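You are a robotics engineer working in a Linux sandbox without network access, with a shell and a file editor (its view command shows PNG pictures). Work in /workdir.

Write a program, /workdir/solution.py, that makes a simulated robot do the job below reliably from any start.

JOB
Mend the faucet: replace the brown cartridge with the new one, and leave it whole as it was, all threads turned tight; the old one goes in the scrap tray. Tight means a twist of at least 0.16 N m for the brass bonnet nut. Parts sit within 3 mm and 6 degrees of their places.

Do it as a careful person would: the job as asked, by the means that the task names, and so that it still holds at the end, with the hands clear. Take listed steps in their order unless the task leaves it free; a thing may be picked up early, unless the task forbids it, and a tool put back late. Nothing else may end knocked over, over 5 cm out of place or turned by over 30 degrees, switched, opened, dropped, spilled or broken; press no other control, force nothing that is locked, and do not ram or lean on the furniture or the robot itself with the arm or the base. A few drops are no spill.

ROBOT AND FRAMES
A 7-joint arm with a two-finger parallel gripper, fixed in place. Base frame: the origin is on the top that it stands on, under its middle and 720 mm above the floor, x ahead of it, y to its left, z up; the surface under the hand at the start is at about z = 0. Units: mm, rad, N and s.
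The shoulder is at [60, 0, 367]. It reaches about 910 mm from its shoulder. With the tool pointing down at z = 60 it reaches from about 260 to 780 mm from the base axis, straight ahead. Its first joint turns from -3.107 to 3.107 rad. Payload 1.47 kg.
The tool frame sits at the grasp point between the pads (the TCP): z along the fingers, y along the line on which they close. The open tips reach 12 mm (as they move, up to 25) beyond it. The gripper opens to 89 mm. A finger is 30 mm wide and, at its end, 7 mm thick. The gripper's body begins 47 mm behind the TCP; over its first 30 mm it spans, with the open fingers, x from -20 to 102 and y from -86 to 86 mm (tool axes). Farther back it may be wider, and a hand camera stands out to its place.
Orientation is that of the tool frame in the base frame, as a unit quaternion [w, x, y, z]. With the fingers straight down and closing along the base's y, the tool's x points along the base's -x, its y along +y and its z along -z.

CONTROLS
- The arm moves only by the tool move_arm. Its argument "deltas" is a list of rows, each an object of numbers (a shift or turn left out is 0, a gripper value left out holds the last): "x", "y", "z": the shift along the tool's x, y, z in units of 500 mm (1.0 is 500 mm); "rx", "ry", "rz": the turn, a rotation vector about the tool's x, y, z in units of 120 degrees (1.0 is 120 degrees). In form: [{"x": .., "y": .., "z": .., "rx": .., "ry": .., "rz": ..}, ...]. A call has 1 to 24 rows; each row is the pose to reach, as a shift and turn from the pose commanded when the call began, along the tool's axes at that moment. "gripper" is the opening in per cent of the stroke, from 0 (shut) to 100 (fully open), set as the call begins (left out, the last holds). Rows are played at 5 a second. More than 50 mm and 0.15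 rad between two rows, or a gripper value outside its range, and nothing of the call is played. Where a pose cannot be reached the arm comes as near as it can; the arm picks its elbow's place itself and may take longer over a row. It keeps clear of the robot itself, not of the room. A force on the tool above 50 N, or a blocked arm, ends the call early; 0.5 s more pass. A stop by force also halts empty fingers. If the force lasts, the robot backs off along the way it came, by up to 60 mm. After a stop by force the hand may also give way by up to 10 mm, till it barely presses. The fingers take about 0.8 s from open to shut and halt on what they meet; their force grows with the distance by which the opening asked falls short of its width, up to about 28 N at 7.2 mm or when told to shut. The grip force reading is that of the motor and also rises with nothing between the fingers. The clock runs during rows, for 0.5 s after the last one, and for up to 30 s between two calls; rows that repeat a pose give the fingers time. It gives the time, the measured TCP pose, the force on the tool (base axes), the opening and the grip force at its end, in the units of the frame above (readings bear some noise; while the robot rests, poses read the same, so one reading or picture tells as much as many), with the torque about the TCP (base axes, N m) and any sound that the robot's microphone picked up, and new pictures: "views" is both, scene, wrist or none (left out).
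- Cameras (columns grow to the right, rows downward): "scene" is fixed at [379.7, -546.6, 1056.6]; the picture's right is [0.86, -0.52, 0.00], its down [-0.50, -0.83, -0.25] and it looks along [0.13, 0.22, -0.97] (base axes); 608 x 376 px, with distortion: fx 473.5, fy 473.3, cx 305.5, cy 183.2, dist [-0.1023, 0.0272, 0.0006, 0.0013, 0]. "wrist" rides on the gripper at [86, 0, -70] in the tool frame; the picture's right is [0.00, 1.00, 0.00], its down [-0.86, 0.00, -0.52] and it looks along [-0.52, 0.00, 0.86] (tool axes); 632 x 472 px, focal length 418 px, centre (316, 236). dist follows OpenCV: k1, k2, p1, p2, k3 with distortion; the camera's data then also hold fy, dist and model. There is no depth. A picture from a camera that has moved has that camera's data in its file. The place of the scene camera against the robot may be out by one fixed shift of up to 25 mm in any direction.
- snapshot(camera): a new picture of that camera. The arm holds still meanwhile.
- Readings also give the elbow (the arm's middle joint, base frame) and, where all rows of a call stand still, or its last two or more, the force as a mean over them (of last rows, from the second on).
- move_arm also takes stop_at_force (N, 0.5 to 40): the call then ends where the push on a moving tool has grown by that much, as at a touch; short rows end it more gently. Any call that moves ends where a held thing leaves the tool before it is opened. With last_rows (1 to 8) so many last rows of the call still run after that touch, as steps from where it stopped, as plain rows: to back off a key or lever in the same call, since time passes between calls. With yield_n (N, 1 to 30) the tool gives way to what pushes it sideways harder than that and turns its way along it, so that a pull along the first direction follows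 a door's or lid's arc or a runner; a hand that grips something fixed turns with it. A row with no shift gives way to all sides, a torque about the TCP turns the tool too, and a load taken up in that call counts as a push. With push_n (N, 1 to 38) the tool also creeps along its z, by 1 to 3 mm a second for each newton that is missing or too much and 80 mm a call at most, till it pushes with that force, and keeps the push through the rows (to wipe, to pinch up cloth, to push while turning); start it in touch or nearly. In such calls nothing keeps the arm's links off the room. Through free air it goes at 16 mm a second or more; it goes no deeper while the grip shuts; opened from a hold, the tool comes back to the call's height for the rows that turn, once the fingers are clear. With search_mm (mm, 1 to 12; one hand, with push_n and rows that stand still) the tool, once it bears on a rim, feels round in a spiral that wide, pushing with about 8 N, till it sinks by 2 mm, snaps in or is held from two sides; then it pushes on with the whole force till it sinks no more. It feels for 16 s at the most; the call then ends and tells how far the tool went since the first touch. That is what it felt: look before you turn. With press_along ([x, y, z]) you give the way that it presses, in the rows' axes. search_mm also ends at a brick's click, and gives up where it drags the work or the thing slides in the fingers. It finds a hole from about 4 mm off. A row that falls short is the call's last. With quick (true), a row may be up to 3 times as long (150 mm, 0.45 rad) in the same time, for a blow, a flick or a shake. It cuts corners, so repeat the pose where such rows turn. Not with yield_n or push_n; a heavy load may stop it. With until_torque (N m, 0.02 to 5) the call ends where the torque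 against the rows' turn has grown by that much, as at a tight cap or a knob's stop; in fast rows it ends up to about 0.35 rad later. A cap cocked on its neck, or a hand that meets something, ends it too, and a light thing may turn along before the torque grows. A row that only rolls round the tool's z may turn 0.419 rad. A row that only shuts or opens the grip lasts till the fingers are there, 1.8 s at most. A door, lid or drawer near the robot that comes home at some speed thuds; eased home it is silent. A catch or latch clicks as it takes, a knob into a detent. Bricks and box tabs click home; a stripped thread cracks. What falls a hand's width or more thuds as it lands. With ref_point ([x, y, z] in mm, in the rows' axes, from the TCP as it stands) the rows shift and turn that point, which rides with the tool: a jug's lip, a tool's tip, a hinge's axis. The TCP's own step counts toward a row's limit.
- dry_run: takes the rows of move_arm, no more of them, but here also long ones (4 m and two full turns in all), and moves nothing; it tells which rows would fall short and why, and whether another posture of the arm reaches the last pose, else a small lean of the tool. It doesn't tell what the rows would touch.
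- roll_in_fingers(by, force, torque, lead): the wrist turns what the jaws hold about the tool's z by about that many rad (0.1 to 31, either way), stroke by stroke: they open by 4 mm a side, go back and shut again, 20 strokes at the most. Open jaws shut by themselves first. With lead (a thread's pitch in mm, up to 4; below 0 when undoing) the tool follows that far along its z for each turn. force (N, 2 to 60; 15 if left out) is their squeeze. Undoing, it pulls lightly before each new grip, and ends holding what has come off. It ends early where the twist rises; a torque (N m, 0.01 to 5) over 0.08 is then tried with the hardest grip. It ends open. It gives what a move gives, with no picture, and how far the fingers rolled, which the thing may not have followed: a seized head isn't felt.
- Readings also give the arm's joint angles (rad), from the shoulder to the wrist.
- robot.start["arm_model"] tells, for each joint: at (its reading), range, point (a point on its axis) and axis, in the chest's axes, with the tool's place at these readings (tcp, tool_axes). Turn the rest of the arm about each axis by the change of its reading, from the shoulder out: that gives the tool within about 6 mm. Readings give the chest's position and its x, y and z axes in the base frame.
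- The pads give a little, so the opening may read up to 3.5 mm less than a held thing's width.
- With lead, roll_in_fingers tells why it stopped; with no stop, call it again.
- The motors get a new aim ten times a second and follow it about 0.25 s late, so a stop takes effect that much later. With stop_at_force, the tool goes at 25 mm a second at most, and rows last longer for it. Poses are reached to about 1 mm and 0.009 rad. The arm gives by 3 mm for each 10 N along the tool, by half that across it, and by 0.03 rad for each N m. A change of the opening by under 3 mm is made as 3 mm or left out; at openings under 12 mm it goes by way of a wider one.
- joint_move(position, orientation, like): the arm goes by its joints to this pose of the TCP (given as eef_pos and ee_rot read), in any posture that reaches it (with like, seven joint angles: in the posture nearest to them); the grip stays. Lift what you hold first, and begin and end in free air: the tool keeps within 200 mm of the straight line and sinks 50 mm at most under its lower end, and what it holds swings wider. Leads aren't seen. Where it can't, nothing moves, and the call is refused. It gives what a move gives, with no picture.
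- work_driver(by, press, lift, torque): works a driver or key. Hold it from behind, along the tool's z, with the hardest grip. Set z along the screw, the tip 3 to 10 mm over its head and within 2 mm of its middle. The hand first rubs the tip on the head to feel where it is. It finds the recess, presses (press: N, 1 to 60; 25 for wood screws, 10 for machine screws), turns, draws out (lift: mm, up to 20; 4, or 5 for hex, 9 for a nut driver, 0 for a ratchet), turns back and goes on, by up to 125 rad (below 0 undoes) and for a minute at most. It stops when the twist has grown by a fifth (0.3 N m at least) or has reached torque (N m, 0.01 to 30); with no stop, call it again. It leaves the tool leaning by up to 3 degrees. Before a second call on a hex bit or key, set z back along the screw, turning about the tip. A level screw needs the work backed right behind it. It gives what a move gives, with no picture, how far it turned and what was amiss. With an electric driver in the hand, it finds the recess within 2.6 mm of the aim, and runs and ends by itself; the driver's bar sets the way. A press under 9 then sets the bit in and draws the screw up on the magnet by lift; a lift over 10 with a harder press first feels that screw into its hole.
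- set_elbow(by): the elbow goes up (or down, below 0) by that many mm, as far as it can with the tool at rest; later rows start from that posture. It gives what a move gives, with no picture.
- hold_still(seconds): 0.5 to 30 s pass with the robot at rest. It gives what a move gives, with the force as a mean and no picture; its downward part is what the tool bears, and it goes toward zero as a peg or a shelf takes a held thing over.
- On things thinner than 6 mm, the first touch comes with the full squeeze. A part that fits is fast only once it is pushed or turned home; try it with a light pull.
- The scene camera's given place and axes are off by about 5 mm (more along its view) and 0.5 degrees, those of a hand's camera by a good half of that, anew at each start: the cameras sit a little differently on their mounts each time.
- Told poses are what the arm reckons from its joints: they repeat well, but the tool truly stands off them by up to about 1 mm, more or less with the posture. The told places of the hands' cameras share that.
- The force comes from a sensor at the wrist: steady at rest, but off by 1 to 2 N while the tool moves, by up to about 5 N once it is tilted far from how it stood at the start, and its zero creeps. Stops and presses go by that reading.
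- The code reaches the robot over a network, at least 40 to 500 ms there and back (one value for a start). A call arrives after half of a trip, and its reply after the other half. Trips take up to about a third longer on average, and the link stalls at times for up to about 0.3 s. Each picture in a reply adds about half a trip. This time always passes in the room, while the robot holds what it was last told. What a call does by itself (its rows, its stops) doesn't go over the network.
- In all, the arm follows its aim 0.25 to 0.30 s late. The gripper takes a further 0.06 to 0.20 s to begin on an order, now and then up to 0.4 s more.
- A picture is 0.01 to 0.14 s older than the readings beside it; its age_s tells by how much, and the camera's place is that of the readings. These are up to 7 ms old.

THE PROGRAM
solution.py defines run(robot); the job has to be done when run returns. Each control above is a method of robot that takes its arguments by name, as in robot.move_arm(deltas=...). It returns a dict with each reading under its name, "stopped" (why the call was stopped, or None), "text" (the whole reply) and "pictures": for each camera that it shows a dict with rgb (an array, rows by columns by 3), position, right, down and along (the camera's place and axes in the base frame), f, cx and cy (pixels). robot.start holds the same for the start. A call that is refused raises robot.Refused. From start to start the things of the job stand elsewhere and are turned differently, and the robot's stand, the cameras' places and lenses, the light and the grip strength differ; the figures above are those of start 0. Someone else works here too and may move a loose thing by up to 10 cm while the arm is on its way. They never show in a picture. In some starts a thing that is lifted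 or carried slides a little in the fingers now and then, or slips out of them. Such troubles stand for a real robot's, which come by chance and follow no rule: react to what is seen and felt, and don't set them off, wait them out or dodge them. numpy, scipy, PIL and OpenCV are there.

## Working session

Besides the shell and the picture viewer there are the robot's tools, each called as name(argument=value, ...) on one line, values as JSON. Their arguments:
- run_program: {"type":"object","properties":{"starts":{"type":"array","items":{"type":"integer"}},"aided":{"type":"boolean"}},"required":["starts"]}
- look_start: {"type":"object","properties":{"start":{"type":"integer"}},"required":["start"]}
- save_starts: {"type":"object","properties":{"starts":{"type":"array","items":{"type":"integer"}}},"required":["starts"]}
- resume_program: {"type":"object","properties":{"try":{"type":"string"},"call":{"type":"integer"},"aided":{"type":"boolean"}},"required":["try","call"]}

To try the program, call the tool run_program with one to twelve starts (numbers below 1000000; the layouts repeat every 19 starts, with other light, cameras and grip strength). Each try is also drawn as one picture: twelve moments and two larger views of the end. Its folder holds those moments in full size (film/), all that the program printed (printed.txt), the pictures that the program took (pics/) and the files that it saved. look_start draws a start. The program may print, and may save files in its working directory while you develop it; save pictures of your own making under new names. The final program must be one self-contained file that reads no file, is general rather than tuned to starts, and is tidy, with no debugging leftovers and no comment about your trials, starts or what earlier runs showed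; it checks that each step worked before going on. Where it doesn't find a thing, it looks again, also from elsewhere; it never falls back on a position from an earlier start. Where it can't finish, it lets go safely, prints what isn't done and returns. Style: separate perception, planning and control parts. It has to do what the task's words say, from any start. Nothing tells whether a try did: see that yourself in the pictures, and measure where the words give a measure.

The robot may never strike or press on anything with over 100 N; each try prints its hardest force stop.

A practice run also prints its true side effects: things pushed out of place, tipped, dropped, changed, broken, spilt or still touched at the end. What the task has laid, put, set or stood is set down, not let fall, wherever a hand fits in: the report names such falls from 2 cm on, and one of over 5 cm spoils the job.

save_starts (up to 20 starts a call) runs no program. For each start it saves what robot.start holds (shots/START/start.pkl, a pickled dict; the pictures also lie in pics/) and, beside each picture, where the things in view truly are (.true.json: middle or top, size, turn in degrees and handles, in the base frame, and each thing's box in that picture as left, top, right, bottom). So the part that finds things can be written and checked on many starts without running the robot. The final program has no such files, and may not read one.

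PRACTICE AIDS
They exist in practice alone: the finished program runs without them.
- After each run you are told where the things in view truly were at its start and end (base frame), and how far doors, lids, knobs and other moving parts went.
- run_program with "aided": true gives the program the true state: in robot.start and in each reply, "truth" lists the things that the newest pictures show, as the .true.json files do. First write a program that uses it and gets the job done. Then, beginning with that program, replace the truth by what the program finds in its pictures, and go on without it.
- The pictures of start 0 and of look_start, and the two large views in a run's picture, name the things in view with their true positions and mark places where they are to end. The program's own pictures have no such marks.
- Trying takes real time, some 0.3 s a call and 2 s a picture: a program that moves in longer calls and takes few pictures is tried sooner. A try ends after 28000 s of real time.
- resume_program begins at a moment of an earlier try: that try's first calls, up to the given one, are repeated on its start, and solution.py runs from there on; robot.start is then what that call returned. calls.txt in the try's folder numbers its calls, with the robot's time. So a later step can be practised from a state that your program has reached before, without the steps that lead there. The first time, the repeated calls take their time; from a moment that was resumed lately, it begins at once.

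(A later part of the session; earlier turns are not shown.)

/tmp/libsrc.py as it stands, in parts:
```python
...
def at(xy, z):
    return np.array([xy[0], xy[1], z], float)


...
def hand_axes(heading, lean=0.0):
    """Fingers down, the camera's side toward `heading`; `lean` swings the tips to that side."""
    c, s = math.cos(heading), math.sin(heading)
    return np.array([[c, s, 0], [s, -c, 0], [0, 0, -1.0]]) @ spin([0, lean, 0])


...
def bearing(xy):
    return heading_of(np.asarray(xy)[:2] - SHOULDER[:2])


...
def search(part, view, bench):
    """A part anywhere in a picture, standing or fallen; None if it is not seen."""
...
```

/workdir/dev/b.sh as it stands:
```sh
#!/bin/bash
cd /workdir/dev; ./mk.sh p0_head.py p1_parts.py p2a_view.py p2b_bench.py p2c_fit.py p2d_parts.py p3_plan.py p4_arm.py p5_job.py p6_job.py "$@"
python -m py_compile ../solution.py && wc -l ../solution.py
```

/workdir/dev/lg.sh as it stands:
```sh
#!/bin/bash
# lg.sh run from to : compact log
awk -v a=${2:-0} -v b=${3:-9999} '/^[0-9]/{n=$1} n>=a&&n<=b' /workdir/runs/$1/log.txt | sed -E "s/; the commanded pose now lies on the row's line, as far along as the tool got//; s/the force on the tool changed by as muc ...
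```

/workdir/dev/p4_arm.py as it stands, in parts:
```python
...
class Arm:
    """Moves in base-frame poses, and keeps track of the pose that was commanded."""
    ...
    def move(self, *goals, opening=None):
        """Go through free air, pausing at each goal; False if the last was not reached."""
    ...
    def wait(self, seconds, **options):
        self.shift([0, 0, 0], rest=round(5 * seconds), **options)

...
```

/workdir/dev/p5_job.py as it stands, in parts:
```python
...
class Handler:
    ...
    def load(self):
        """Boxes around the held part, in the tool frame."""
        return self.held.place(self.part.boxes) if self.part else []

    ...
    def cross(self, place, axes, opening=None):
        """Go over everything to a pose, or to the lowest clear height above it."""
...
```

```bash
cd /workdir/dev; sed -i "s/| cut -c1/| sed -E \"s\/,? ?'hardest press[^']*'\/\/; s\/ \\\\[\\\\]\/\/\" | cut -c1/" lg.sh; ./lg.sh 015_start0 126 245 | grep -v "^ truth" | grep -v snapshot
```

```text
126 old cartridge/scrap.take_off.draw_out move3 t320.1 p[353.7, -286.9, 151.9] F[0, 0.1, -4.5] w24.8 q7 -0.124
127 old cartridge/scrap.take_off.draw_out move3 t321.3 p[354.2, -287.5, 155] F[0, 0.2, -0.3] w24.8 q7 -0.124
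128 old cartridge/scrap.take_off.draw_out.rise move2 t322.3 p[353.5, -288, 170.3] F[0, 0.2, 0] w24.8 q7 -0.129
 > follow_in_hand(old cartridge, Pose([353.55 -287.14 125.24] h-89.6 up[-0.2 -0.13 57.3 ])) = (Pose([353.39 -287.51 124.56] h-89.6 up[-0.21 0.64 57.3 ]), 0.55) [0.2s]
 > choose_tray_spot = ([598.45 -377.42 61.12], [-0.61 0. ]) [0.0s]
130 old cartridge/scrap.cross.go move10 t325.2 p[598.4, -377.1, 149.4] F[0, 0.3, -0.2] w24.8 q7 -0.538
 > follow_in_hand(old cartridge, Pose([597.5 -376.65 104.34] h-35.0 up[-0.01 -0.24 57.3 ])) = (Pose([597.63 -376.94 103.71] h-35.0 up[-0.48 0.09 57.3 ]), 0.57) [0.1s]
 > choose_tray_spot = ([598.45 -377.42 61.12], [-0.61 0. ]) [0.0s]
 > is_tray_floor([598.43 -377.45 41.02]) = True [0.0s]
132 old cartridge/scrap.set_down.go move2 t326.5 p[598.1, -377.4, 149.6] F[0, 0.2, -0.1] w24.8 q7 -0.538
133 old cartridge/scrap.set_down move17 sf3.0 t330.5 p[598.1, -377.6, 68.9] F[0.1, 0.2, -0.2] w24.8 q7 -0.534
134 old cartridge/scrap.set_down move7 sf3.0 t332.9 p[606.2, -374, 72.5] F[-0.1, 0.1, -0.1] w24.8 q7 -0.534 ['the upper arm leant on something, up to 58 N', 'stops so far: 1', 'stopped in row 5: the arm was blocked (upper arm on something outside); the commanded pose is now the measured one']
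135 old cartridge/scrap.set_down.release move3 {'gripper': 49.55} t334.5 p[606.2, -374.1, 73] F[0, 0.1, 0.2] w43.6 q7 -0.534 ['the upper arm leant on something, up to 7 N', 'stops so far: 1']
136 old cartridge/scrap.set_down.rise move4 t335.9 p[605.9, -374.3, 129.8] F[-0.1, 0.1, 0.2] w43.6 q7 -0.536 ['the upper arm leant on something, up to 6 N', 'stops so far: 1']
 > find_resting(old cartridge, Pose([606.29 -374.01 16.8 ] h-34.9 )) = Pose([609.36 -374.82 16.8 ] h-34.9 ) [0.1s]
 > choose_grip = Grip([750.63 -185.79 74.21] [-0.06 0. ] True) [0.0s]
138 new cartridge/install.pick.cross.go move11 {'gripper': 45.05} t338.9 p[750.6, -185.6, 128.4] F[0, 0.2, 0.2] w39.6 q7 -0.508 [, 'stops so far: 1']
 > find_resting(new cartridge, Pose([750.63 -185.79 12. ] h0.0 )) = Pose([751.39 -187.83 12. ] h0.0 ) [0.1s]
140 new cartridge/install.pick.close_on.go move2 t340.2 p[751, -187.9, 128.3] F[0, 0.2, 0.2] w39.6 q7 -0.499 [, 'stops so far: 1']
141 new cartridge/install.pick.close_on move12 sf5.0 t343.3 p[750.5, -187.4, 74.1] F[-0.1, 0.1, 0.3] w39.6 q7 -0.492 [, 'stops so far: 1']
142 new cartridge/install.pick.close_on move1 {'gripper': 0.0} t344.7 p[750.4, -187.4, 74] F[0.1, 0.1, 0.3] w15.6 q7 -0.51 [, 'stops so far: 1']
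 > centre_in_hand(new cartridge, Pose([750.49 -187.21 11.75] h-3.6 up[-0.29 -0.23 57.3 ])) = (Pose([750.68 -187.65 11.75] h-3.6 up[-0.29 -0.23 57.3 ]), 0.65) [0.1s]
144 new cartridge/install.pick.rise move6 t347.5 p[751, -187.4, 167.3] F[0.1, 0.2, -0.2] w15.6 q7 -0.497 [, 'stops so far: 1']
145 new cartridge/install.fit.visit.cross.go move15 t349.1 p[749.2, -186.5, 179.2] F[0, 0.2, -0.4] w15.6 q7 -0.506 ['out of reach, approached as far as the arm can: row 1 (row 1: joint 1 at its end (1 is at the shoulder); short by 23.0 mm and 0.0 rad)', 'stops so far: 1']
!!! MISHAP ('the arm did not get there',)
146 new cartridge/recover move6 t350.9 p[749.2, -186.6, 179.1] F[0, 0.2, -0.4] w15.6 q7 -0.506 [, 'stops so far: 1']
147 new cartridge/install.lay_aside.withdraw.rise move2 t351.9 p[749.2, -186.6, 179.1] F[-0.1, 0.3, -0.4] w15.6 q7 -0.506 [, 'stops so far: 1']
 > choose_spot = ([682.41 -198.64 74.15], [-0.31 0. ]) [0.0s]
148 new cartridge/install.lay_aside.park.cross.go move3 t353.2 p[682.1, -199, 167.1] F[0, 0.1, -0.2] w15.6 q7 -0.539 [, 'stops so far: 1']
 > follow_in_hand(new cartridge, Pose([682.13 -198.77 104.97] h-18.0 up[-0.18 -0.57 57.29])) = (Pose([682.13 -198.77 104.97] h-18.0 up[-0.18 -0.57 57.29]), 0.64) [0.1s]
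 > choose_spot = ([682.41 -198.64 74.15], [-0.31 0. ]) [0.0s]
150 new cartridge/install.lay_aside.park.cross.go move2 t354.5 p[682.5, -198.2, 166.8] F[0, 0.2, -0.2] w15.6 q7 -0.539 [, 'stops so far: 1']
151 new cartridge/install.lay_aside.park.set_down.go move2 t355.5 p[683.2, -198.6, 166.7] F[0.1, 0.1, -0.1] w15.6 q7 -0.545 [, 'stops so far: 1']
152 new cartridge/install.lay_aside.park.set_down move18 sf3.0 t359.7 p[682.9, -198.8, 81.6] F[-0.1, 0.3, -0.3] w15.6 q7 -0.548 [, 'stops so far: 1']
153 new cartridge/install.lay_aside.park.set_down move7 sf3.0 t361.5 p[682.8, -199.6, 73.6] F[-0.2, 0, 0.7] w15.6 q7 -0.546 [, 'stops so far: 1', "stopped in row 6: touch"]
154 new cartridge/install.lay_aside.park.set_down.release move3 {'gripper': 45.05} t363.1 p[683.3, -198.4, 73.6] F[0, 0.2, 0.2] w40.4 q7 -0.545 [, 'stops so far: 1']
155 new cartridge/install.lay_aside.park.set_down.rise move4 t364.7 p[682.8, -199.2, 129.8] F[-0.1, 0.1, 0.1] w40.4 q7 -0.548 [, 'stops so far: 1']
 > find_resting(new cartridge, Pose([683.69 -200.74 11.67] h-17.9 up[0.29 0.06 57.3 ])) = Pose([683.47 -200.06 11.67] h-17.9 up[0.29 0.06 57.3 ]) [0.1s]
 > choose_grip = Grip([683.66 -200.02 73.88] [-0.31 0. ] True) [0.0s]
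157 new cartridge/install.pick.cross.go move2 {'gripper': 45.05} t366.0 p[684.1, -199.7, 129.7] F[0, 0.3, 0.1] w40.4 q7 -0.55 [, 'stops so far: 1']
 > find_resting(new cartridge, Pose([683.47 -200.06 11.67] h-17.9 up[0.29 0.06 57.3 ])) = Pose([683.38 -200.11 11.67] h-17.9 up[0.29 0.06 57.3 ]) [0.1s]
159 new cartridge/install.pick.close_on move12 sf5.0 t369.2 p[684.2, -199.8, 73.9] F[-0.1, 0.1, 0.1] w40.4 q7 -0.548 [, 'stops so far: 1']
160 new cartridge/install.pick.close_on move1 {'gripper': 0.0} t370.4 p[684.1, -199.8, 73.6] F[-0.1, 0.2, 0.2] w15.6 q7 -0.543 [, 'stops so far: 1']
 > centre_in_hand(new cartridge, Pose([682.49 -199.11 11.48] h-17.7 up[-0.13 -0.09 57.3 ])) = (Pose([682.96 -199.69 11.48] h-17.7 up[-0.13 -0.09 57.3 ]), 0.68) [0.1s]
162 new cartridge/install.pick.rise move6 t372.4 p[683.8, -200.5, 166.8] F[0.1, 0.2, -0.3] w15.6 q7 -0.541 [, 'stops so far: 1']
163 new cartridge/install.fit.visit.cross.go move13 t375.7 p[353.8, -288.6, 235] F[0, 0.2, -0.1] w15.6 q7 -0.113 [, 'stops so far: 1']
 > follow_plate(Slab([354.36 -287.39] h90.56)) = Slab([354.3 -287.68] h90.59) [0.1s]
 > follow_in_hand(new cartridge, Pose([353.19 -287.62 172.95] h-89.5 up[-0.06 -0.28 57.3 ])) = (Pose([353.19 -287.62 172.95] h-89.5 up[-0.06 -0.28 57.3 ]), 0.66) [0.1s]
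165 new cartridge/install.fit.go move5 t377.6 p[354.4, -288.2, 179.4] F[0.1, -0.1, 0] w15.6 q7 -0.117 [, 'stops so far: 1']
166 new cartridge/install.fit.thread move13 sf3.0 t379.6 p[354.4, -288, 168.7] F[-0.4, -0.1, -3.4] w15.6 q7 -0.117 [, 'stops so far: 1', "stopped in row 7: touch"]
167 new cartridge/install.press_cartridge move3 t380.8 p[354.4, -288, 168.6] F[-0.7, 0.9, 2.7] w15.6 q7 -0.117 [, 'stops so far: 1']
168 new cartridge/install.press_cartridge move3 t382.0 p[354.4, -288.1, 168.6] F[-1.2, 2.1, 6.9] w15.6 q7 -0.117 [, 'stops so far: 1']
169 new cartridge/install.press_cartridge move3 t383.2 p[354.5, -288.3, 167.6] F[-1.2, 2.6, 9.8] w15.6 q7 -0.117 [, 'stops so far: 1']
170 new cartridge/install.press_cartridge move3 t384.4 p[355, -287.8, 165.1] F[-0.5, -0.3, 9.2] w15.6 q7 -0.115 [, 'stops so far: 1']
171 new cartridge/install.press_cartridge move3 t385.6 p[355, -287.7, 163] F[-0.6, 1, 10.4] w15.6 q7 -0.117 [, 'stops so far: 1']
172 new cartridge/install.press_cartridge move3 t386.8 p[354.8, -287.7, 162.5] F[0.1, 0.9, 13.4] w15.6 q7 -0.119 [, 'stops so far: 1']
173 new cartridge/install.press_cartridge move3 t388.1 p[354.6, -288.2, 159.6] F[0.6, 2.1, 13.5] w15.6 q7 -0.122 [, 'stops so far: 1']
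174 new cartridge/install.press_cartridge move3 t389.3 p[354.7, -288, 157.3] F[0.3, 1.3, 13.5] w15.6 q7 -0.12 [, 'stops so far: 1']
175 new cartridge/install.press_cartridge move3 t390.5 p[354.6, -288.2, 156.3] F[0, 1.6, 16.4] w15.6 q7 -0.12 [, 'stops so far: 1']
176 new cartridge/install.press_cartridge move3 t391.7 p[354.6, -288.2, 156.2] F[-1.6, 2, 21.8] w15.6 q7 -0.117 [, 'stops so far: 1']
177 new cartridge/install.press_cartridge move6 t393.5 p[354.7, -288.4, 156.4] F[0.3, -0.5, -2] w15.6 q7 -0.117 [, 'stops so far: 1']
178 new cartridge/install.release move3 {'gripper': 45.05} t395.1 p[354.5, -288.3, 157.4] F[0, 0.2, 0.2] w40.4 q7 -0.117 [, 'stops so far: 1']
179 new cartridge/install.rise move4 t396.5 p[354.3, -287.8, 211.3] F[0.1, 0.1, 0.1] w40.4 q7 -0.112 [, 'stops so far: 1']
180 new cartridge/install.inspect.visit.cross.go move4 {'gripper': 67.57} t397.9 p[354, -287.5, 237.6] F[0.2, 0.1, 0.2] w60.4 q7 -0.11 [, 'stops so far: 1']
 > follow_plate(Slab([354.36 -287.39] h90.56)) = Slab([354.46 -287.75] h90.56) [0.1s]
 > find_on_axis(new cartridge, Pose([354.23 -288.18 95.4 ] h90.6 ), 0.00, 4.00) = (Pose([354.37 -288.65 95.4 ] h90.6 ), 0.76) [0.1s]
 > find_stem(Pose([354.23 -288.18 95.4 ] h90.6 ), 113.00) = Pose([354.17 -288.18 95.4 ] h90.6 up[0.22 -0.58 57.3 ]) [0.0s]
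 > choose_grip = Grip([127.45 -332.06 37.47] [-1.37 0. ] True) [0.0s]
182 washer/install.pick.cross.go move10 {'gripper': 49.55} t401.0 p[127.5, -331.9, 127.1] F[0.2, 0.1, 0.3] w44.4 q7 -0.944 [, 'stops so far: 1']
 > find_resting(washer, Pose([127.45 -332.06 11.85] h-78.6 )) = Pose([127.51 -332.23 11.85] h-78.6 ) [0.1s]
184 washer/install.pick.close_on move19 sf5.0 t405.6 p[127.9, -332.6, 37.9] F[0.2, 0.1, 0.3] w44.4 q7 -0.988 [, 'stops so far: 1']
185 washer/install.pick.close_on move1 {'gripper': 0.0} t406.8 p[127.5, -332.3, 38] F[0.1, 0.1, 0.2] w28.8 q7 -0.99 [, 'stops so far: 1']
 > centre_in_hand(washer, Pose([127.13 -331.69 11.75] h-78.3 up[-0.16 0.03 57.3 ])) = (Pose([127.02 -332.23 11.75] h-78.3 up[-0.16 0.03 57.3 ]), 0.73) [0.1s]
187 washer/install.pick.rise move6 t408.8 p[127.4, -332.4, 131.7] F[0.1, 0.2, 0.3] w28.8 q7 -0.939 [, 'stops so far: 1']
188 washer/install.fit.visit.cross.go move11 t411.7 p[355.1, -288.1, 236.7] F[0, 0.2, 0.2] w28.8 q7 -0.115 [, 'stops so far: 1']
 > follow_plate(Slab([354.46 -287.75] h90.56)) = Slab([354.52 -287.77] h90.50) [0.1s]
 > follow_in_hand(washer, Pose([354.84 -287.82 210.51] h-89.4 up[-0.39 0.28 57.3 ])) = (Pose([354.84 -287.82 210.51] h-89.4 up[-0.39 0.28 57.3 ]), 0.49) [0.1s]
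190 washer/install.fit.go move4 t413.4 p[354.2, -288.1, 208.3] F[0.1, 0.2, 0.2] w28.8 q7 -0.119 [, 'stops so far: 1']
191 washer/install.fit.thread move22 sf3.0 t418.4 p[354.3, -288.5, 164.8] F[0, 0.3, 0.4] w28.8 q7 -0.122 [, 'stops so far: 1']
192 washer/install.fit.thread move5 sf3.0 t420.3 p[354.8, -288.8, 156.6] F[-0.1, 0.4, 0.6] w28.8 q7 -0.12 [, 'stops so far: 1', "stopped in row 5: touch"]
193 washer/install.release move3 {'gripper': 49.55} t421.7 p[354.8, -288.8, 156.6] F[0.1, 0.2, 0.2] w43.6 q7 -0.12 [, 'stops so far: 1']
194 washer/install.rise move4 t423.1 p[353.9, -288.7, 209.2] F[0, 0.2, 0.2] w43.9 q7 -0.117 [, 'stops so far: 1']
195 washer/install.inspect.visit.cross.go move4 {'gripper': 67.57} t424.5 p[353.8, -288.6, 236] F[0, 0.2, 0.2] w60.0 q7 -0.11 [, 'stops so far: 1']
 > follow_plate(Slab([354.46 -287.75] h90.56)) = Slab([354.14 -287.67] h90.51) [0.1s]
 > find_on_axis(washer, Pose([353.91 -288.1 131. ] h90.5 ), 0.00, 4.00) = (Pose([353.84 -289.28 131. ] h90.5 ), 0.40) [0.1s]
 > find_stem(Pose([353.91 -288.1 95.4 ] h90.5 ), 136.00) = Pose([353.85 -288.06 95.4 ] h90.5 up[0.25 -0.6 57.3 ]) [0.0s]
 > choose_grip = Grip([178.47 -406.34 49.7 ] [-1.29 0. ] True) [0.0s]
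197 bonnet nut/install.pick.cross.go move9 {'gripper': 67.57} t427.3 p[178.5, -406.3, 126.1] F[0.1, 0.2, 0.1] w60.0 q7 -0.89 [, 'stops so far: 1']
 > find_resting(bonnet nut, Pose([178.47 -406.34 12.8 ] h-74.7 )) = Pose([178.56 -406.24 12.8 ] h-74.7 ) [0.1s]
199 bonnet nut/install.pick.close_on move16 sf5.0 t431.3 p[178.2, -406.7, 49.7] F[-0.1, 0.2, 0.2] w59.5 q7 -0.908 [, 'stops so far: 1']
200 bonnet nut/install.pick.close_on move1 {'gripper': 0.0} t433.3 p[178.6, -406.6, 49.5] F[0.1, 0.4, 0.3] w42.0 q7 -0.906 [, 'stops so far: 1']
 > centre_in_hand(bonnet nut, Pose([178.19 -405.44 12.9 ] h-73.8 up[-0.2 -0.06 57.29])) = (Pose([178.36 -406.57 12.9 ] h-73.8 up[-0.2 -0.06 57.29]), 0.86) [0.1s]
202 bonnet nut/install.pick.rise move6 t435.3 p[178, -406.2, 142.2] F[-0.1, 0.3, -0.7] w42.0 q7 -0.894 [, 'stops so far: 1']
203 bonnet nut/install.fit.visit.cross.go move10 t438.1 p[353.6, -288, 236.2] F[0, 0.3, -0.6] w42.0 q7 -0.131 [, 'stops so far: 1']
 > follow_plate(Slab([354.14 -287.67] h90.51)) = Slab([354.15 -287.48] h90.54) [0.1s]
 > follow_in_hand(bonnet nut, Pose([352.99 -287.92 199.25] h-89.3 up[-0.26 -0.04 57.29])) = (Pose([352.99 -287.92 199.25] h-89.3 up[-0.26 -0.04 57.29]), 0.76) [0.1s]
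205 bonnet nut/install.fit.go move4 t439.9 p[354.8, -287.9, 217.6] F[0, 0.3, -0.7] w42.0 q7 -0.127 [, 'stops so far: 1']
206 bonnet nut/install.fit.thread move22 sf3.0 t444.9 p[354.3, -288.3, 174.6] F[0, 0.2, -0.8] w42.0 q7 -0.129 [, 'stops so far: 1']
207 bonnet nut/install.fit.thread move13 sf3.0 t448.1 p[354.8, -288.3, 148.8] F[0, 0.1, -0.5] w42.0 q7 -0.126 [, 'stops so far: 1']
208 bonnet nut/install.fit.thread move3 t449.3 p[354.3, -288.3, 148.8] F[1.2, -1.6, -0.1] w42.0 q7 -0.127 [, 'stops so far: 1']
209 bonnet nut/install.fit.thread move6 sf3.0 t450.6 p[354.4, -288.3, 145] F[0.6, -1, -1.9] w42.0 q7 -0.126 [, 'stops so far: 1', "stopped in row 4: touch"]
210 bonnet nut/install.tighten roll0 {'by': 31, 'force': 30, 'lead': 1.5, 'torque': 0.25} t516.8 p[354.2, -287.8, 141.3] F[0, 0.4, 0.2] w63.1 q7 2.763 [, 'stops so far: 1', 'fingers rolled: 18.5', 'strokes: 7']
211 bonnet nut/install.tighten roll0 {'by': 31, 'force': 30, 'lead': 1.5, 'torque': 0.25} t538.6 p[354.5, -287.8, 140.9] F[-0.1, 0.4, 0.3] w63.1 q7 0.056 [, 'stops so far: 1', 'fingers rolled: 0.017', 'strokes: 2', 'stopped: the twist at the wrist rose to the torque asked for']
212 bonnet nut/install.rise move3 t539.8 p[354.4, -287.6, 170] F[-0.1, 0.3, 0.2] w63.1 q7 0.106 [, 'stops so far: 1']
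213 bonnet nut/install.inspect.visit.cross.go move5 {'gripper': 67.57} t541.5 p[354.1, -288.2, 235.6] F[0, 0.3, 0.2] w60.4 q7 0.264 [, 'stops so far: 1']
 > follow_plate(Slab([354.14 -287.67] h90.51)) = Slab([354.47 -287.41] h90.49) [0.1s]
 > find_on_axis(bonnet nut, Pose([354.23 -287.84 103. ] h90.5 ), 0.00, 4.00) = (Pose([354.25 -287.63 103. ] h90.5 ), 0.70) [0.1s]
 > find_stem(Pose([354.23 -287.84 95.4 ] h90.5 ), 140.00) = Pose([354.26 -287.81 95.4 ] h90.5 up[-0.01 0. 57.3 ]) [0.0s]
 > choose_grip = Grip([472.01 -408.24 38.1 ] [-0.78 0. ] True) [0.0s]
215 limit ring/install.pick.cross.go move10 {'gripper': 49.55} t544.5 p[471.1, -408.5, 125.9] F[0, 0.4, 0.3] w44.4 q7 -0.607 [, 'stops so far: 1']
 > find_resting(limit ring, Pose([472.01 -408.24 11.81] h-44.6 )) = Pose([471.96 -408.21 11.81] h-44.6 ) [0.1s]
217 limit ring/install.pick.close_on.go move2 t545.7 p[471.8, -407.6, 126.2] F[-0.1, 0.2, 0.3] w44.4 q7 -0.606 [, 'stops so far: 1']
218 limit ring/install.pick.close_on move19 sf5.0 t550.1 p[471.9, -408.3, 39] F[0.1, 0.2, 0.2] w44.4 q7 -0.677 [, 'stops so far: 1']
219 limit ring/install.pick.close_on move1 {'gripper': 0.0} t551.3 p[472, -408, 38.6] F[-0.1, 0.3, 0.4] w28.1 q7 -0.677 [, 'stops so far: 1']
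 > centre_in_hand(limit ring, Pose([471.29 -407.55 11.81] h-45.1 up[-0.16 -0.06 57.3 ])) = (Pose([471.75 -408.39 11.81] h-45.1 up[-0.16 -0.06 57.3 ]), 0.77) [0.1s]
221 limit ring/install.pick.rise move6 t553.3 p[471.7, -408.2, 132.1] F[-0.1, 0.3, 0.3] w28.1 q7 -0.651 [, 'stops so far: 1']
222 limit ring/install.fit.visit.cross.go move11 t556.2 p[354.1, -288.3, 236.4] F[-0.1, 0, 0.1] w28.1 q7 -0.03 [, 'stops so far: 1']
 > follow_plate(Slab([354.47 -287.41] h90.49)) = Slab([354.33 -287.37] h90.47) [0.1s]
 > follow_in_hand(limit ring, Pose([353.58 -288.66 209.81] h-89.4 up[-0.04 0.14 57.29])) = (Pose([353.58 -288.66 209.81] h-89.4 up[-0.04 0.14 57.29]), 0.71) [0.1s]
224 limit ring/install.fit.go move4 t557.9 p[354.7, -287.1, 208.2] F[-0.1, 0.3, 0.4] w28.1 q7 -0.042 [, 'stops so far: 1']
225 limit ring/install.fit.thread move22 sf3.0 t562.9 p[354.5, -287.3, 167] F[0, 0.4, 2.2] w28.1 q7 -0.066 [, 'stops so far: 1']
226 limit ring/install.fit.thread move1 sf3.0 t563.9 p[354.4, -287.2, 167] F[-0.1, 0.4, 1.1] w28.1 q7 -0.066 [, 'stops so far: 1', "stopped in row 1: touch"]
227 limit ring/install.release move3 {'gripper': 49.55} t565.5 p[354.4, -287.2, 166.9] F[0, 0.3, 0.6] w43.9 q7 -0.066 [, 'stops so far: 1']
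228 limit ring/install.rise move3 t566.7 p[354, -286.9, 208.3] F[-0.2, 0.3, 0.3] w43.9 q7 -0.038 [, 'stops so far: 1']
229 limit ring/install.inspect.visit.cross.go move4 {'gripper': 67.57} t568.1 p[354, -287.6, 235.6] F[0, 0.2, 0.3] w60.0 q7 -0.021 [, 'stops so far: 1']
 > follow_plate(Slab([354.47 -287.41] h90.49)) = Slab([354.07 -287.35] h90.55) [0.1s]
 > find_on_axis(limit ring, Pose([353.83 -287.78 140. ] h90.6 ), 0.00, 4.00) = (Pose([353.91 -287.55 140. ] h90.6 ), 0.69) [0.1s]
 > find_stem(Pose([353.83 -287.78 95.4 ] h90.6 ), 148.00) = Pose([353.86 -287.77 95.4 ] h90.6 up[-0.01 -0.01 57.3 ]) [0.0s]
 > choose_grip = Grip([521. -229.49 59.44] [-0.46 0. ] True) [0.0s]
231 dome/install.pick.cross.go move12 {'gripper': 78.83} t571.5 p[520.8, -229.4, 123.5] F[-0.2, 0.3, 0.5] w70.0 q7 -0.749 [, 'stops so far: 1']
 > find_resting(dome, Pose([521.02 -229.53 12.74] h-26.6 up[-0.04 0.1 57.3 ])) = Pose([521.53 -229.27 12.74] h-26.6 up[-0.04 0.1 57.3 ]) [0.1s]
233 dome/install.pick.close_on.go move2 t572.8 p[522, -229.5, 123.7] F[-0.1, 0.2, 0.4] w70.0 q7 -0.747 [, 'stops so far: 1']
234 dome/install.pick.close_on move14 sf5.0 t576.2 p[521.7, -229.3, 59.5] F[-0.1, 0.2, 0.3] w70.0 q7 -0.778 [, 'stops so far: 1']
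235 dome/install.pick.close_on move1 {'gripper': 0.0} t577.9 p[521.6, -229.3, 59.5] F[-0.2, 0.4, 0.6] w49.9 q7 -0.778 [, 'stops so far: 1']
 > centre_in_hand(dome, Pose([520.91 -228.74 12.35] h-26.5 up[-0.29 -0.13 57.3 ])) = (Pose([521.24 -229.33 12.35] h-26.5 up[-0.29 -0.13 57.3 ]), 0.61) [0.1s]
237 dome/install.pick.rise move6 t579.9 p[521.4, -229.2, 151.8] F[-0.2, 0.5, -0.1] w49.9 q7 -0.73 [, 'stops so far: 1']
238 dome/install.fit.visit.cross.go move12 t583.0 p[353.4, -287.3, 236.2] F[-0.1, 0.2, 0.1] w49.9 q7 -0.024 [, 'stops so far: 1']
 > follow_plate(Slab([354.07 -287.35] h90.55)) = Slab([354.5 -287.41] h90.46) [0.1s]
 > follow_in_hand(dome, Pose([353.1 -287.2 189.45] h-89.3 up[-0.01 0.14 57.3 ])) = (Pose([353.1 -287.2 189.45] h-89.3 up[-0.01 0.14 57.3 ]), 0.47) [0.1s]
240 dome/install.fit.go move4 t584.7 p[354, -287.3, 227.4] F[-0.2, 0.2, 0.3] w49.9 q7 -0.028 [, 'stops so far: 1']
241 dome/install.fit.thread move22 sf3.0 t589.7 p[354.5, -287.5, 184.3] F[0.3, 0, 0.4] w49.9 q7 -0.054 [, 'stops so far: 1']
242 dome/install.fit.thread move21 sf3.0 t594.5 p[354.4, -288.1, 147.7] F[-0.1, 0.3, 1.2] w49.9 q7 -0.082 [, 'stops so far: 1', "stopped in row 21: touch"]
243 dome/install.release move3 {'gripper': 78.83} t596.1 p[355, -287.3, 147.5] F[-0.1, 0.3, 0.5] w70.0 q7 -0.08 [, 'stops so far: 1']
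244 dome/install.rise move3 t597.3 p[354, -286.8, 184.3] F[-0.1, 0.4, 0.4] w70.0 q7 -0.054 [, 'stops so far: 1']
245 dome/install.press_dome.visit.cross.go move5 {'gripper': 20.27} t598.9 p[353.7, -287.5, 235.7] F[0, 0.2, 0.3] w18.4 q7 -0.024 [, 'stops so far: 1']
```

View /workdir/runs/015_start0/film.png

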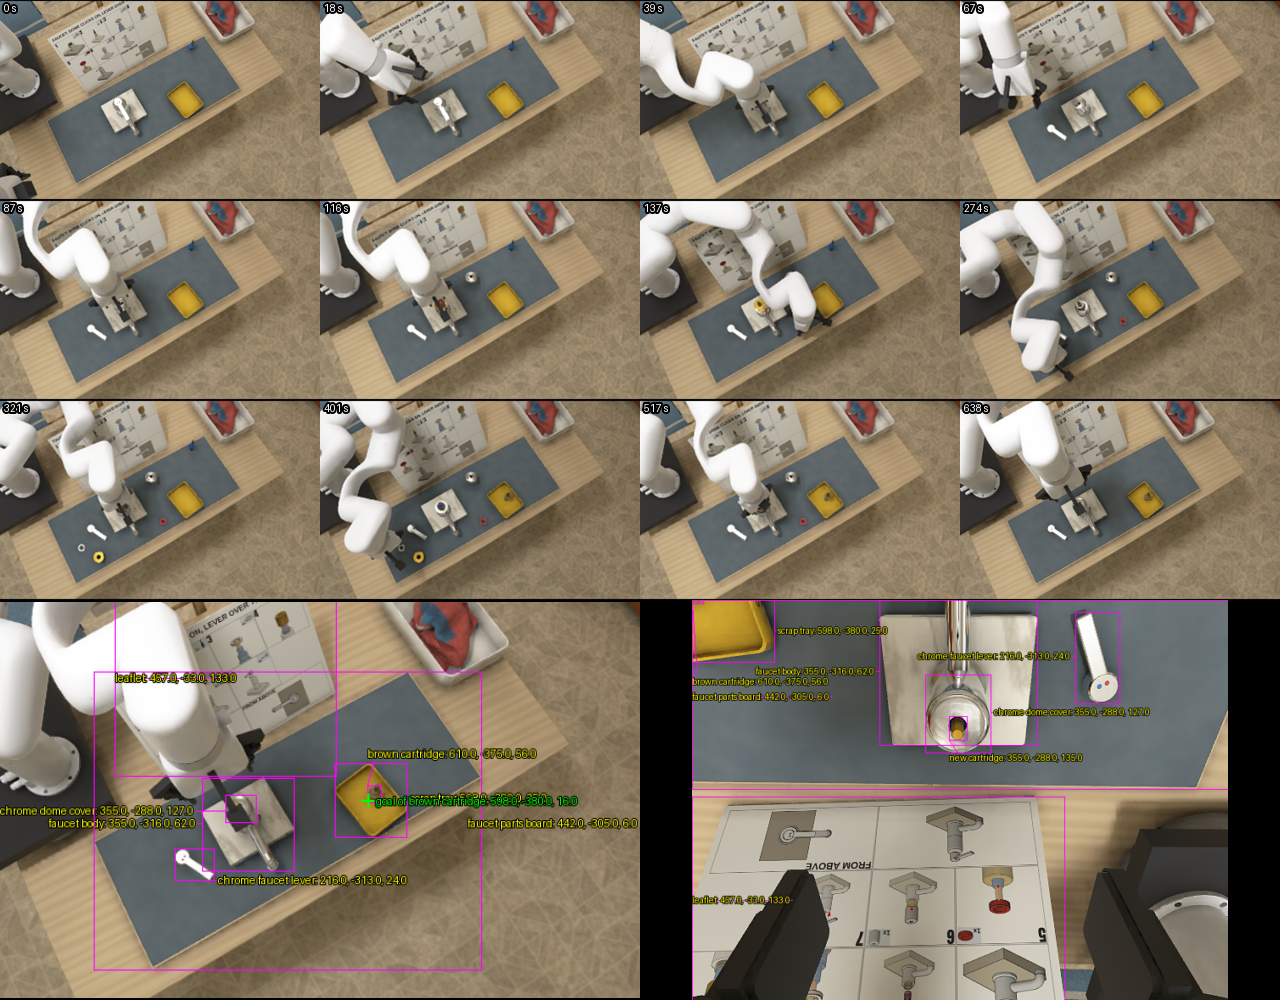

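```bash
cd /workdir/dev; ./lg.sh 015_start0 246 275 | grep -v "^ truth" | grep -v snapshot | cut -c1-250 | head -24; python - <<'EOF'
import pickle,numpy as np,re,glob
from scipy.spatial.transform import Rotation as R
np.set_printoptions(precision=2,suppress=True,linewidth=200)
S=pickle.load(open('/workdir/shots/1/start.pkl','rb')); M=S['arm_model']; print(M); print(S['elbow'],S['joint angles'])
EOF
head -5 /workdir/runs/015_start0/calls.txt; grep -l "leant" /workdir/runs/*/log.txt
```

```text
 > follow_plate(Slab([354.07 -287.35] h90.55)) = Slab([354.34 -287.48] h90.54) [0.1s]
247 dome/install.press_dome move10 sf3.0 t601.7 p[353.6, -287.6, 188.2] F[-0.1, 0.4, 0.4] w18.4 q7 -0.052 [, 'stops so far: 1']
248 dome/install.press_dome move6 sf3.0 t603.6 p[354, -288.9, 181.5] F[-0.2, 0.4, 1] w18.4 q7 -0.056 [, 'stops so far: 1', "stopped in row 6: touch"]
249 dome/install.press_dome move3 t604.8 p[354.2, -288.4, 181.3] F[0, 0.1, 4.3] w18.4 q7 -0.056 [, 'stops so far: 1']
250 dome/install.press_dome move3 t606.0 p[354.5, -289.1, 181.1] F[-0.9, 1.3, 8.5] w18.4 q7 -0.056 [, 'stops so far: 1']
251 dome/install.press_dome move3 t607.2 p[354.4, -289.4, 180.5] F[-1.1, 2.4, 12.9] w18.8 q7 -0.058 [, 'stops so far: 1']
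252 dome/install.press_dome move3 t608.6 p[354.2, -289.1, 180.5] F[-0.6, 1.4, 14.6] w18.8 q7 -0.058 [, 'stops so far: 1']
253 dome/install.press_dome move3 t609.9 p[354.1, -288.7, 179.9] F[-1.1, 3.4, 17.8] w18.8 q7 -0.058 ['heard: snap', 'stops so far: 1']
254 dome/install.press_dome move4 t611.3 p[353.9, -287.8, 181] F[-0.1, 0.3, 0.2] w18.4 q7 -0.054 [, 'stops so far: 1']
255 dome/install.press_dome.rise move3 t612.5 p[353.5, -287.5, 214.5] F[-0.1, 0.4, 0.2] w18.4 q7 -0.035 [, 'stops so far: 1']
256 dome/install.inspect.visit.cross.go move4 {'gripper': 67.57} t613.9 p[354.1, -288.1, 235.5] F[-0.1, 0.4, 0.3] w60.0 q7 -0.017 [, 'stops so far: 1']
 > follow_plate(Slab([354.34 -287.48] h90.54)) = Slab([354.36 -287.47] h90.56) [0.1s]
 > find_on_axis(dome, Pose([354.13 -287.89 99. ] h90.6 ), 0.00, 4.00) = (Pose([354.08 -287.01 99. ] h90.6 ), 0.51) [0.1s]
 > find_stem(Pose([354.13 -287.89 95.4 ] h90.6 ), 155.50) = Pose([354.16 -288.09 95.4 ] h90.6 ) [0.0s]
 > choose_grip = None [0.0s]
!!! MISHAP ('it is out of reach',)
258 lever/recover move6 t616.0 p[354, -288.1, 235.5] F[-0.1, 0.5, 0.3] w60.0 q7 -0.017 [, 'stops so far: 1']
259 lever/recover move3 {'gripper': 81.08} t617.6 p[354, -288.1, 235.5] F[-0.1, 0.4, 0.3] w72.0 q7 -0.017 [, 'stops so far: 1']
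260 lever/recover.rise move2 t618.6 p[354, -288.1, 235.5] F[0, 0.4, 0.3] w72.0 q7 -0.017 [, 'stops so far: 1']
 > choose_grip = None [0.0s]
!!! MISHAP ('it is out of reach',)
261 lever/recover move6 t620.5 p[354, -288.1, 235.5] F[0, 0.4, 0.3] w72.0 q7 -0.017 [, 'stops so far: 1']
262 lever/recover move3 {'gripper': 94.59} t622.1 p[354, -288.1, 235.4] F[-0.1, 0.3, 0.3] w84.0 q7 -0.017 [, 'stops so far: 1']
263 lever/recover.rise move2 t623.1 p[354, -288.1, 235.4] F[-0.1, 0.4, 0.4] w84.0 q7 -0.017 [, 'stops so far: 1']
{'at': [-1.8031, -0.17558, 0.04747, 2.00887, 0.00838, 1.30795, 1.38352], 'range': [[-3.05433, 3.05433], [-2.02458, 2.05949], [-3.05433, 3.05433], [-0.05236, 3.15905], [-3.05433, 3.05433], [-1.65806, 3.10669], [-3.05433, 3.05433]], 'point': [[60.0, 0.0, 0.0], [60.0, 0.0, 0.0], [71.8, 49.8, 288.5], [62.3, -1.0, 297.7], [-2.5, -345.8, 283.6], [-2.5, -345.8, 283.6], [-16.7, -420.5, 186.6]], 'axis': [[0.0, 0.0, 1.0], [0.9731, -0.2302, 0.0], [0.0402, 0.17, 0.9846], [0.9828, -0.1845, -0.0083], [-0.1803, -0.9487, -0.2596], [0.9824, -0.1866, -0.0002], [-0.0002, -0.0001, -1.0]], 'slides': [False, False, False, False, False, False, False], 'tcp': [-16.8, -420.6, 36.8], 'tool_axes': [[-1.0, 0.0004, 0.0002], [0.0004, 1.0, -0.0001], [-0.0002, -0.0001, -1.0]]}
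[62.0, -1.1, 664.8] [-1.803, -0.176, 0.047, 2.009, 0.009, 1.307, 1.384]
1 0.1 s snapshot
2 5.7 s move_arm
3 6.5 s move_arm
4 6.5 s snapshot
5 9.0 s move_arm
/workdir/runs/015_start0/log.txt
```

```bash
cd /workdir/dev; cat > fk.py <<'EOF'
import pickle,numpy as np,re,glob,math
from scipy.spatial.transform import Rotation as R
np.set_printoptions(precision=2,suppress=True,linewidth=200)
M=pickle.load(open('/workdir/shots/1/start.pkl','rb'))['arm_model']
def fk(q):
    P=np.array(M['point']+[M['tcp']],float); A=np.array(M['axis'],float)
    for i in range(7):
        r=R.from_rotvec(A[i]*(q[i]-M['at'][i])).as_matrix()
        P[i+1:]=(P[i+1:]-P[i])@r.T+P[i]; A[i+1:]=A[i+1:]@r.T
    return P+[0,0,367]
def swivel(q):
    P=fk(q); s,e,w=P[1],P[3],P[4]; d=(w-s)/np.linalg.norm(w-s); o=(e-s)-d*((e-s)@d); up=np.array([0,0,1.])-d*d[2]; up/=np.linalg.norm(up)
    return math.atan2(o@np.cross(up,d),o@up)
if __name__=='__main__':
  for run in ('013_start1','013_start3','013_start5','013_start18'):
    last=None; out=[]
    for l in open(f'/workdir/runs/{run}/log.txt'):
        m=re.search(r'^\d+ (.*?) (move_arm|roll).* q\[(.*?)\]',l)
        if m and m.group(1)!=last and m.group(1).split(' ')[0] in('survey','calib','put','grip'):
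            last=m.group(1); q=eval(m.group(3)); out.append(f"{last[:9]} {swivel(q):.1f}/{fk(q)[3][2]:.0f}")
    print(run,' | '.join(out))
EOF
python fk.py
```

```text
013_start1 survey -0.2/644 | calib 0.9/557 | grip leve 0.5/634 | put lever 0.5/575 | grip dome 0.4/639 | put dome 0.9/483 | grip limi 1.0/540 | put limit -0.2/594 | grip bonn 0.2/659 | put bonne -0.1/575 | grip wash 0.0/665 | put washe -0.1/590 | grip old  0.0/664 | put old c -0.2/489 | grip new  -0.3/424 | grip wash -0.1/591 | grip bonn -0.0/574 | grip limi 0.1/597 | grip dome 0.2/585 | grip leve 0.1/613
013_start3 survey -0.3/561 | calib -0.2/637 | grip leve -0.3/622 | put lever -0.3/582 | grip dome -0.3/607 | put dome -0.2/627 | grip limi -0.4/611 | put limit -0.7/463 | grip bonn -0.4/600 | put bonne -0.3/467 | grip wash -0.1/624 | put washe -0.1/580 | grip old  -0.1/618 | put old c -0.5/413 | grip new  -0.5/331 | put new c 0.5/486 | grip new  -0.2/481 | grip wash 0.0/582 | grip bonn -0.1/475 | grip limi 0.2/501 | grip dome 0.1/629 | grip leve 0.2/586
013_start5 survey -0.1/579 | calib -0.1/650 | grip leve -0.1/642 | put lever -0.3/492 | grip dome -0.1/629 | put dome -0.0/630 | grip limi -0.1/636 | put limit -0.3/556 | grip bonn -0.1/627 | put bonne -0.1/597 | grip wash -0.2/631 | put washe -0.4/499 | grip old  -0.2/626 | put old c -0.5/376 | grip new  -0.5/341 | put new c 0.2/530 | grip new  -0.4/515 | grip wash -0.4/504 | grip bonn -0.1/598 | grip limi 0.2/561 | grip dome 0.2/619 | grip leve 0.3/493
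013_start18 survey 0.0/605 | calib 0.1/659 | grip leve -0.0/664 | put lever 0.0/615 | grip dome -0.0/664 | put dome 0.1/619 | grip limi -0.0/665 | put limit 0.0/586 | grip bonn -0.0/663 | put bonne -0.2/559 | grip wash 0.1/663 | put washe -0.3/556 | grip old  0.1/663 | put old c -0.4/492 | grip new  -0.4/378 | put new c -0.1/517 | grip new  -0.4/479 | grip wash -0.3/560 | grip bonn -0.2/558 | grip limi -0.1/584 | grip dome -0.0/620 | grip leve -0.1/611
```

```bash
cd /workdir/dev; cat > e10.py <<'EOF'


def run(robot):
    arm=Arm(robot)
    def st(tag,o=None):
        o=o or robot.hold_still(seconds=0.5)
        print(tag,o['time'],o['eef_pos'],'E',o['elbow'],np.round(o['joint angles'],1).tolist(),[l for l in o['text'].split('\n') if not l.startswith('joints allow') and l.split(':')[0] not in ('time','eef_pos','ee_rot','contact_force','moment','width','grasp_force','joint angles','elbow','chest position','chest axes','mean force')])
    A=np.array([355,-288.])
    def drift():
        for z,h,l in ((337,bearing(A),.545),(230,bearing(A)-1.6,0),(230,bearing(A)+1.6,0),(236,-1.57,0)):
            arm.move((at(A,z),hand_axes(h,l)))
        arm.move((np.array([202,-285,236.]),hand_axes(-1.1)),(np.array([202,-285,120.]),hand_axes(-1.1)))
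    arm.move((np.array([201,-265,337.]),hand_axes(-1.9,.545)))
    drift(); st('a')
    for by in (30,100,100):
        st(f'se{by}',robot.set_elbow(by=by))
    print(arm.aim); arm.wait(.4); print(arm.place)
    arm.move((np.array([202,-285,60.]),hand_axes(-1.1))); st('low')
    arm.move((np.array([202,-285,236.]),hand_axes(-1.1)),(at(A,236),hand_axes(-1.57))); st('b')
    st('se',robot.set_elbow(by=300))
    arm.move((np.array([600,-380,236.]),hand_axes(-.6)),(np.array([600,-380,130.]),hand_axes(-.6))); st('c')
    st('se',robot.set_elbow(by=300))
EOF
./b.sh e10.py
```

```text
1760 ../solution.py
```

run_program(starts=[0], aided=true)

```text
start 0: the program ran to its end; ended at 39 s after 20 calls; force stops 0; side effects: none; picture: runs/016_start0/film.png
truly, at the start (base frame, mm): faucet body middle [355.0, -315.0, 62.0], turned 0.0 degrees; new cartridge middle [752.0, -188.0, 52.0], turned 130.0 degrees; chrome faucet lever middle [355.0, -318.0, 169.0], turned 0.0 degrees; chrome dome cover middle [355.0, -288.0, 127.0], turned 0.0 degrees; scrap tray top [598.0, -380.0, 16.0], turned -83.0 degrees
truly, at the end (base frame, mm): faucet body middle [355.0, -315.0, 62.0], turned 0.0 degrees; new cartridge middle [752.0, -188.0, 52.0], turned 130.0 degrees; chrome faucet lever middle [355.0, -318.0, 169.0], turned 0.0 degrees; chrome dome cover middle [355.0, -288.0, 127.0], turned 0.0 degrees; scrap tray top [598.0, -380.0, 16.0], turned -83.0 degrees; scrap tray middle [598.0, -380.0, 25.0], turned -83.0 degrees; faucet parts board middle [442.0, -305.0, 6.0], turned -1.0 degrees; leaflet middle [457.0, -31.0, 133.0], turned 2.0 degrees
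a 23.1 [202.1, -284.6, 120.1] E [83.9, -43.0, 661.0] [-1.6, -0.0, 0.5, 2.8, 0.0, 0.4, -0.0] []
se30 24.0 [202.1, -284.6, 120.1] E [83.9, -43.0, 661.0] [-1.6, -0.0, 0.5, 2.8, 0.0, 0.4, -0.0] ['out of reach, approached as far as the arm can: row 1']
se100 24.9 [202.1, -284.6, 120.1] E [83.9, -43.0, 661.0] [-1.6, -0.0, 0.5, 2.8, 0.0, 0.4, -0.0] ['out of reach, approached as far as the arm can: row 1']
se100 25.8 [202.1, -284.6, 120.1] E [83.9, -43.0, 661.0] [-1.6, -0.0, 0.5, 2.8, 0.0, 0.4, -0.0] ['out of reach, approached as far as the arm can: row 1']
[ 202.    -284.875  120.   ]
[ 202.1 -284.6  120.1]
low 29.3 [202.0, -285.0, 60.2] E [84.1, -126.3, 635.9] [-1.5, 0.3, 0.3, 2.7, -0.5, 0.1, 0.3] []
b 33.0 [355.0, -288.1, 236.7] E [100.0, -8.9, 662.2] [-1.6, -0.1, 0.9, 2.4, 0.1, 0.8, 0.7] []
se 33.9 [355.0, -288.1, 236.6] E [100.0, -8.9, 662.2] [-1.6, -0.1, 0.9, 2.4, 0.1, 0.8, 0.7] ['out of reach, approached as far as the arm can: row 1']
c 38.0 [600.0, -380.1, 129.7] E [220.0, -224.0, 481.0] [-1.1, 1.0, 0.7, 1.3, -0.7, 1.1, 0.3] []
se 39.2 [599.6, -380.3, 129.5] E [249.9, -182.0, 506.0] [-0.8, 0.9, 0.3, 1.3, -0.3, 1.0, 0.1] ['out of reach, approached as far as the arm can: row 1']
```

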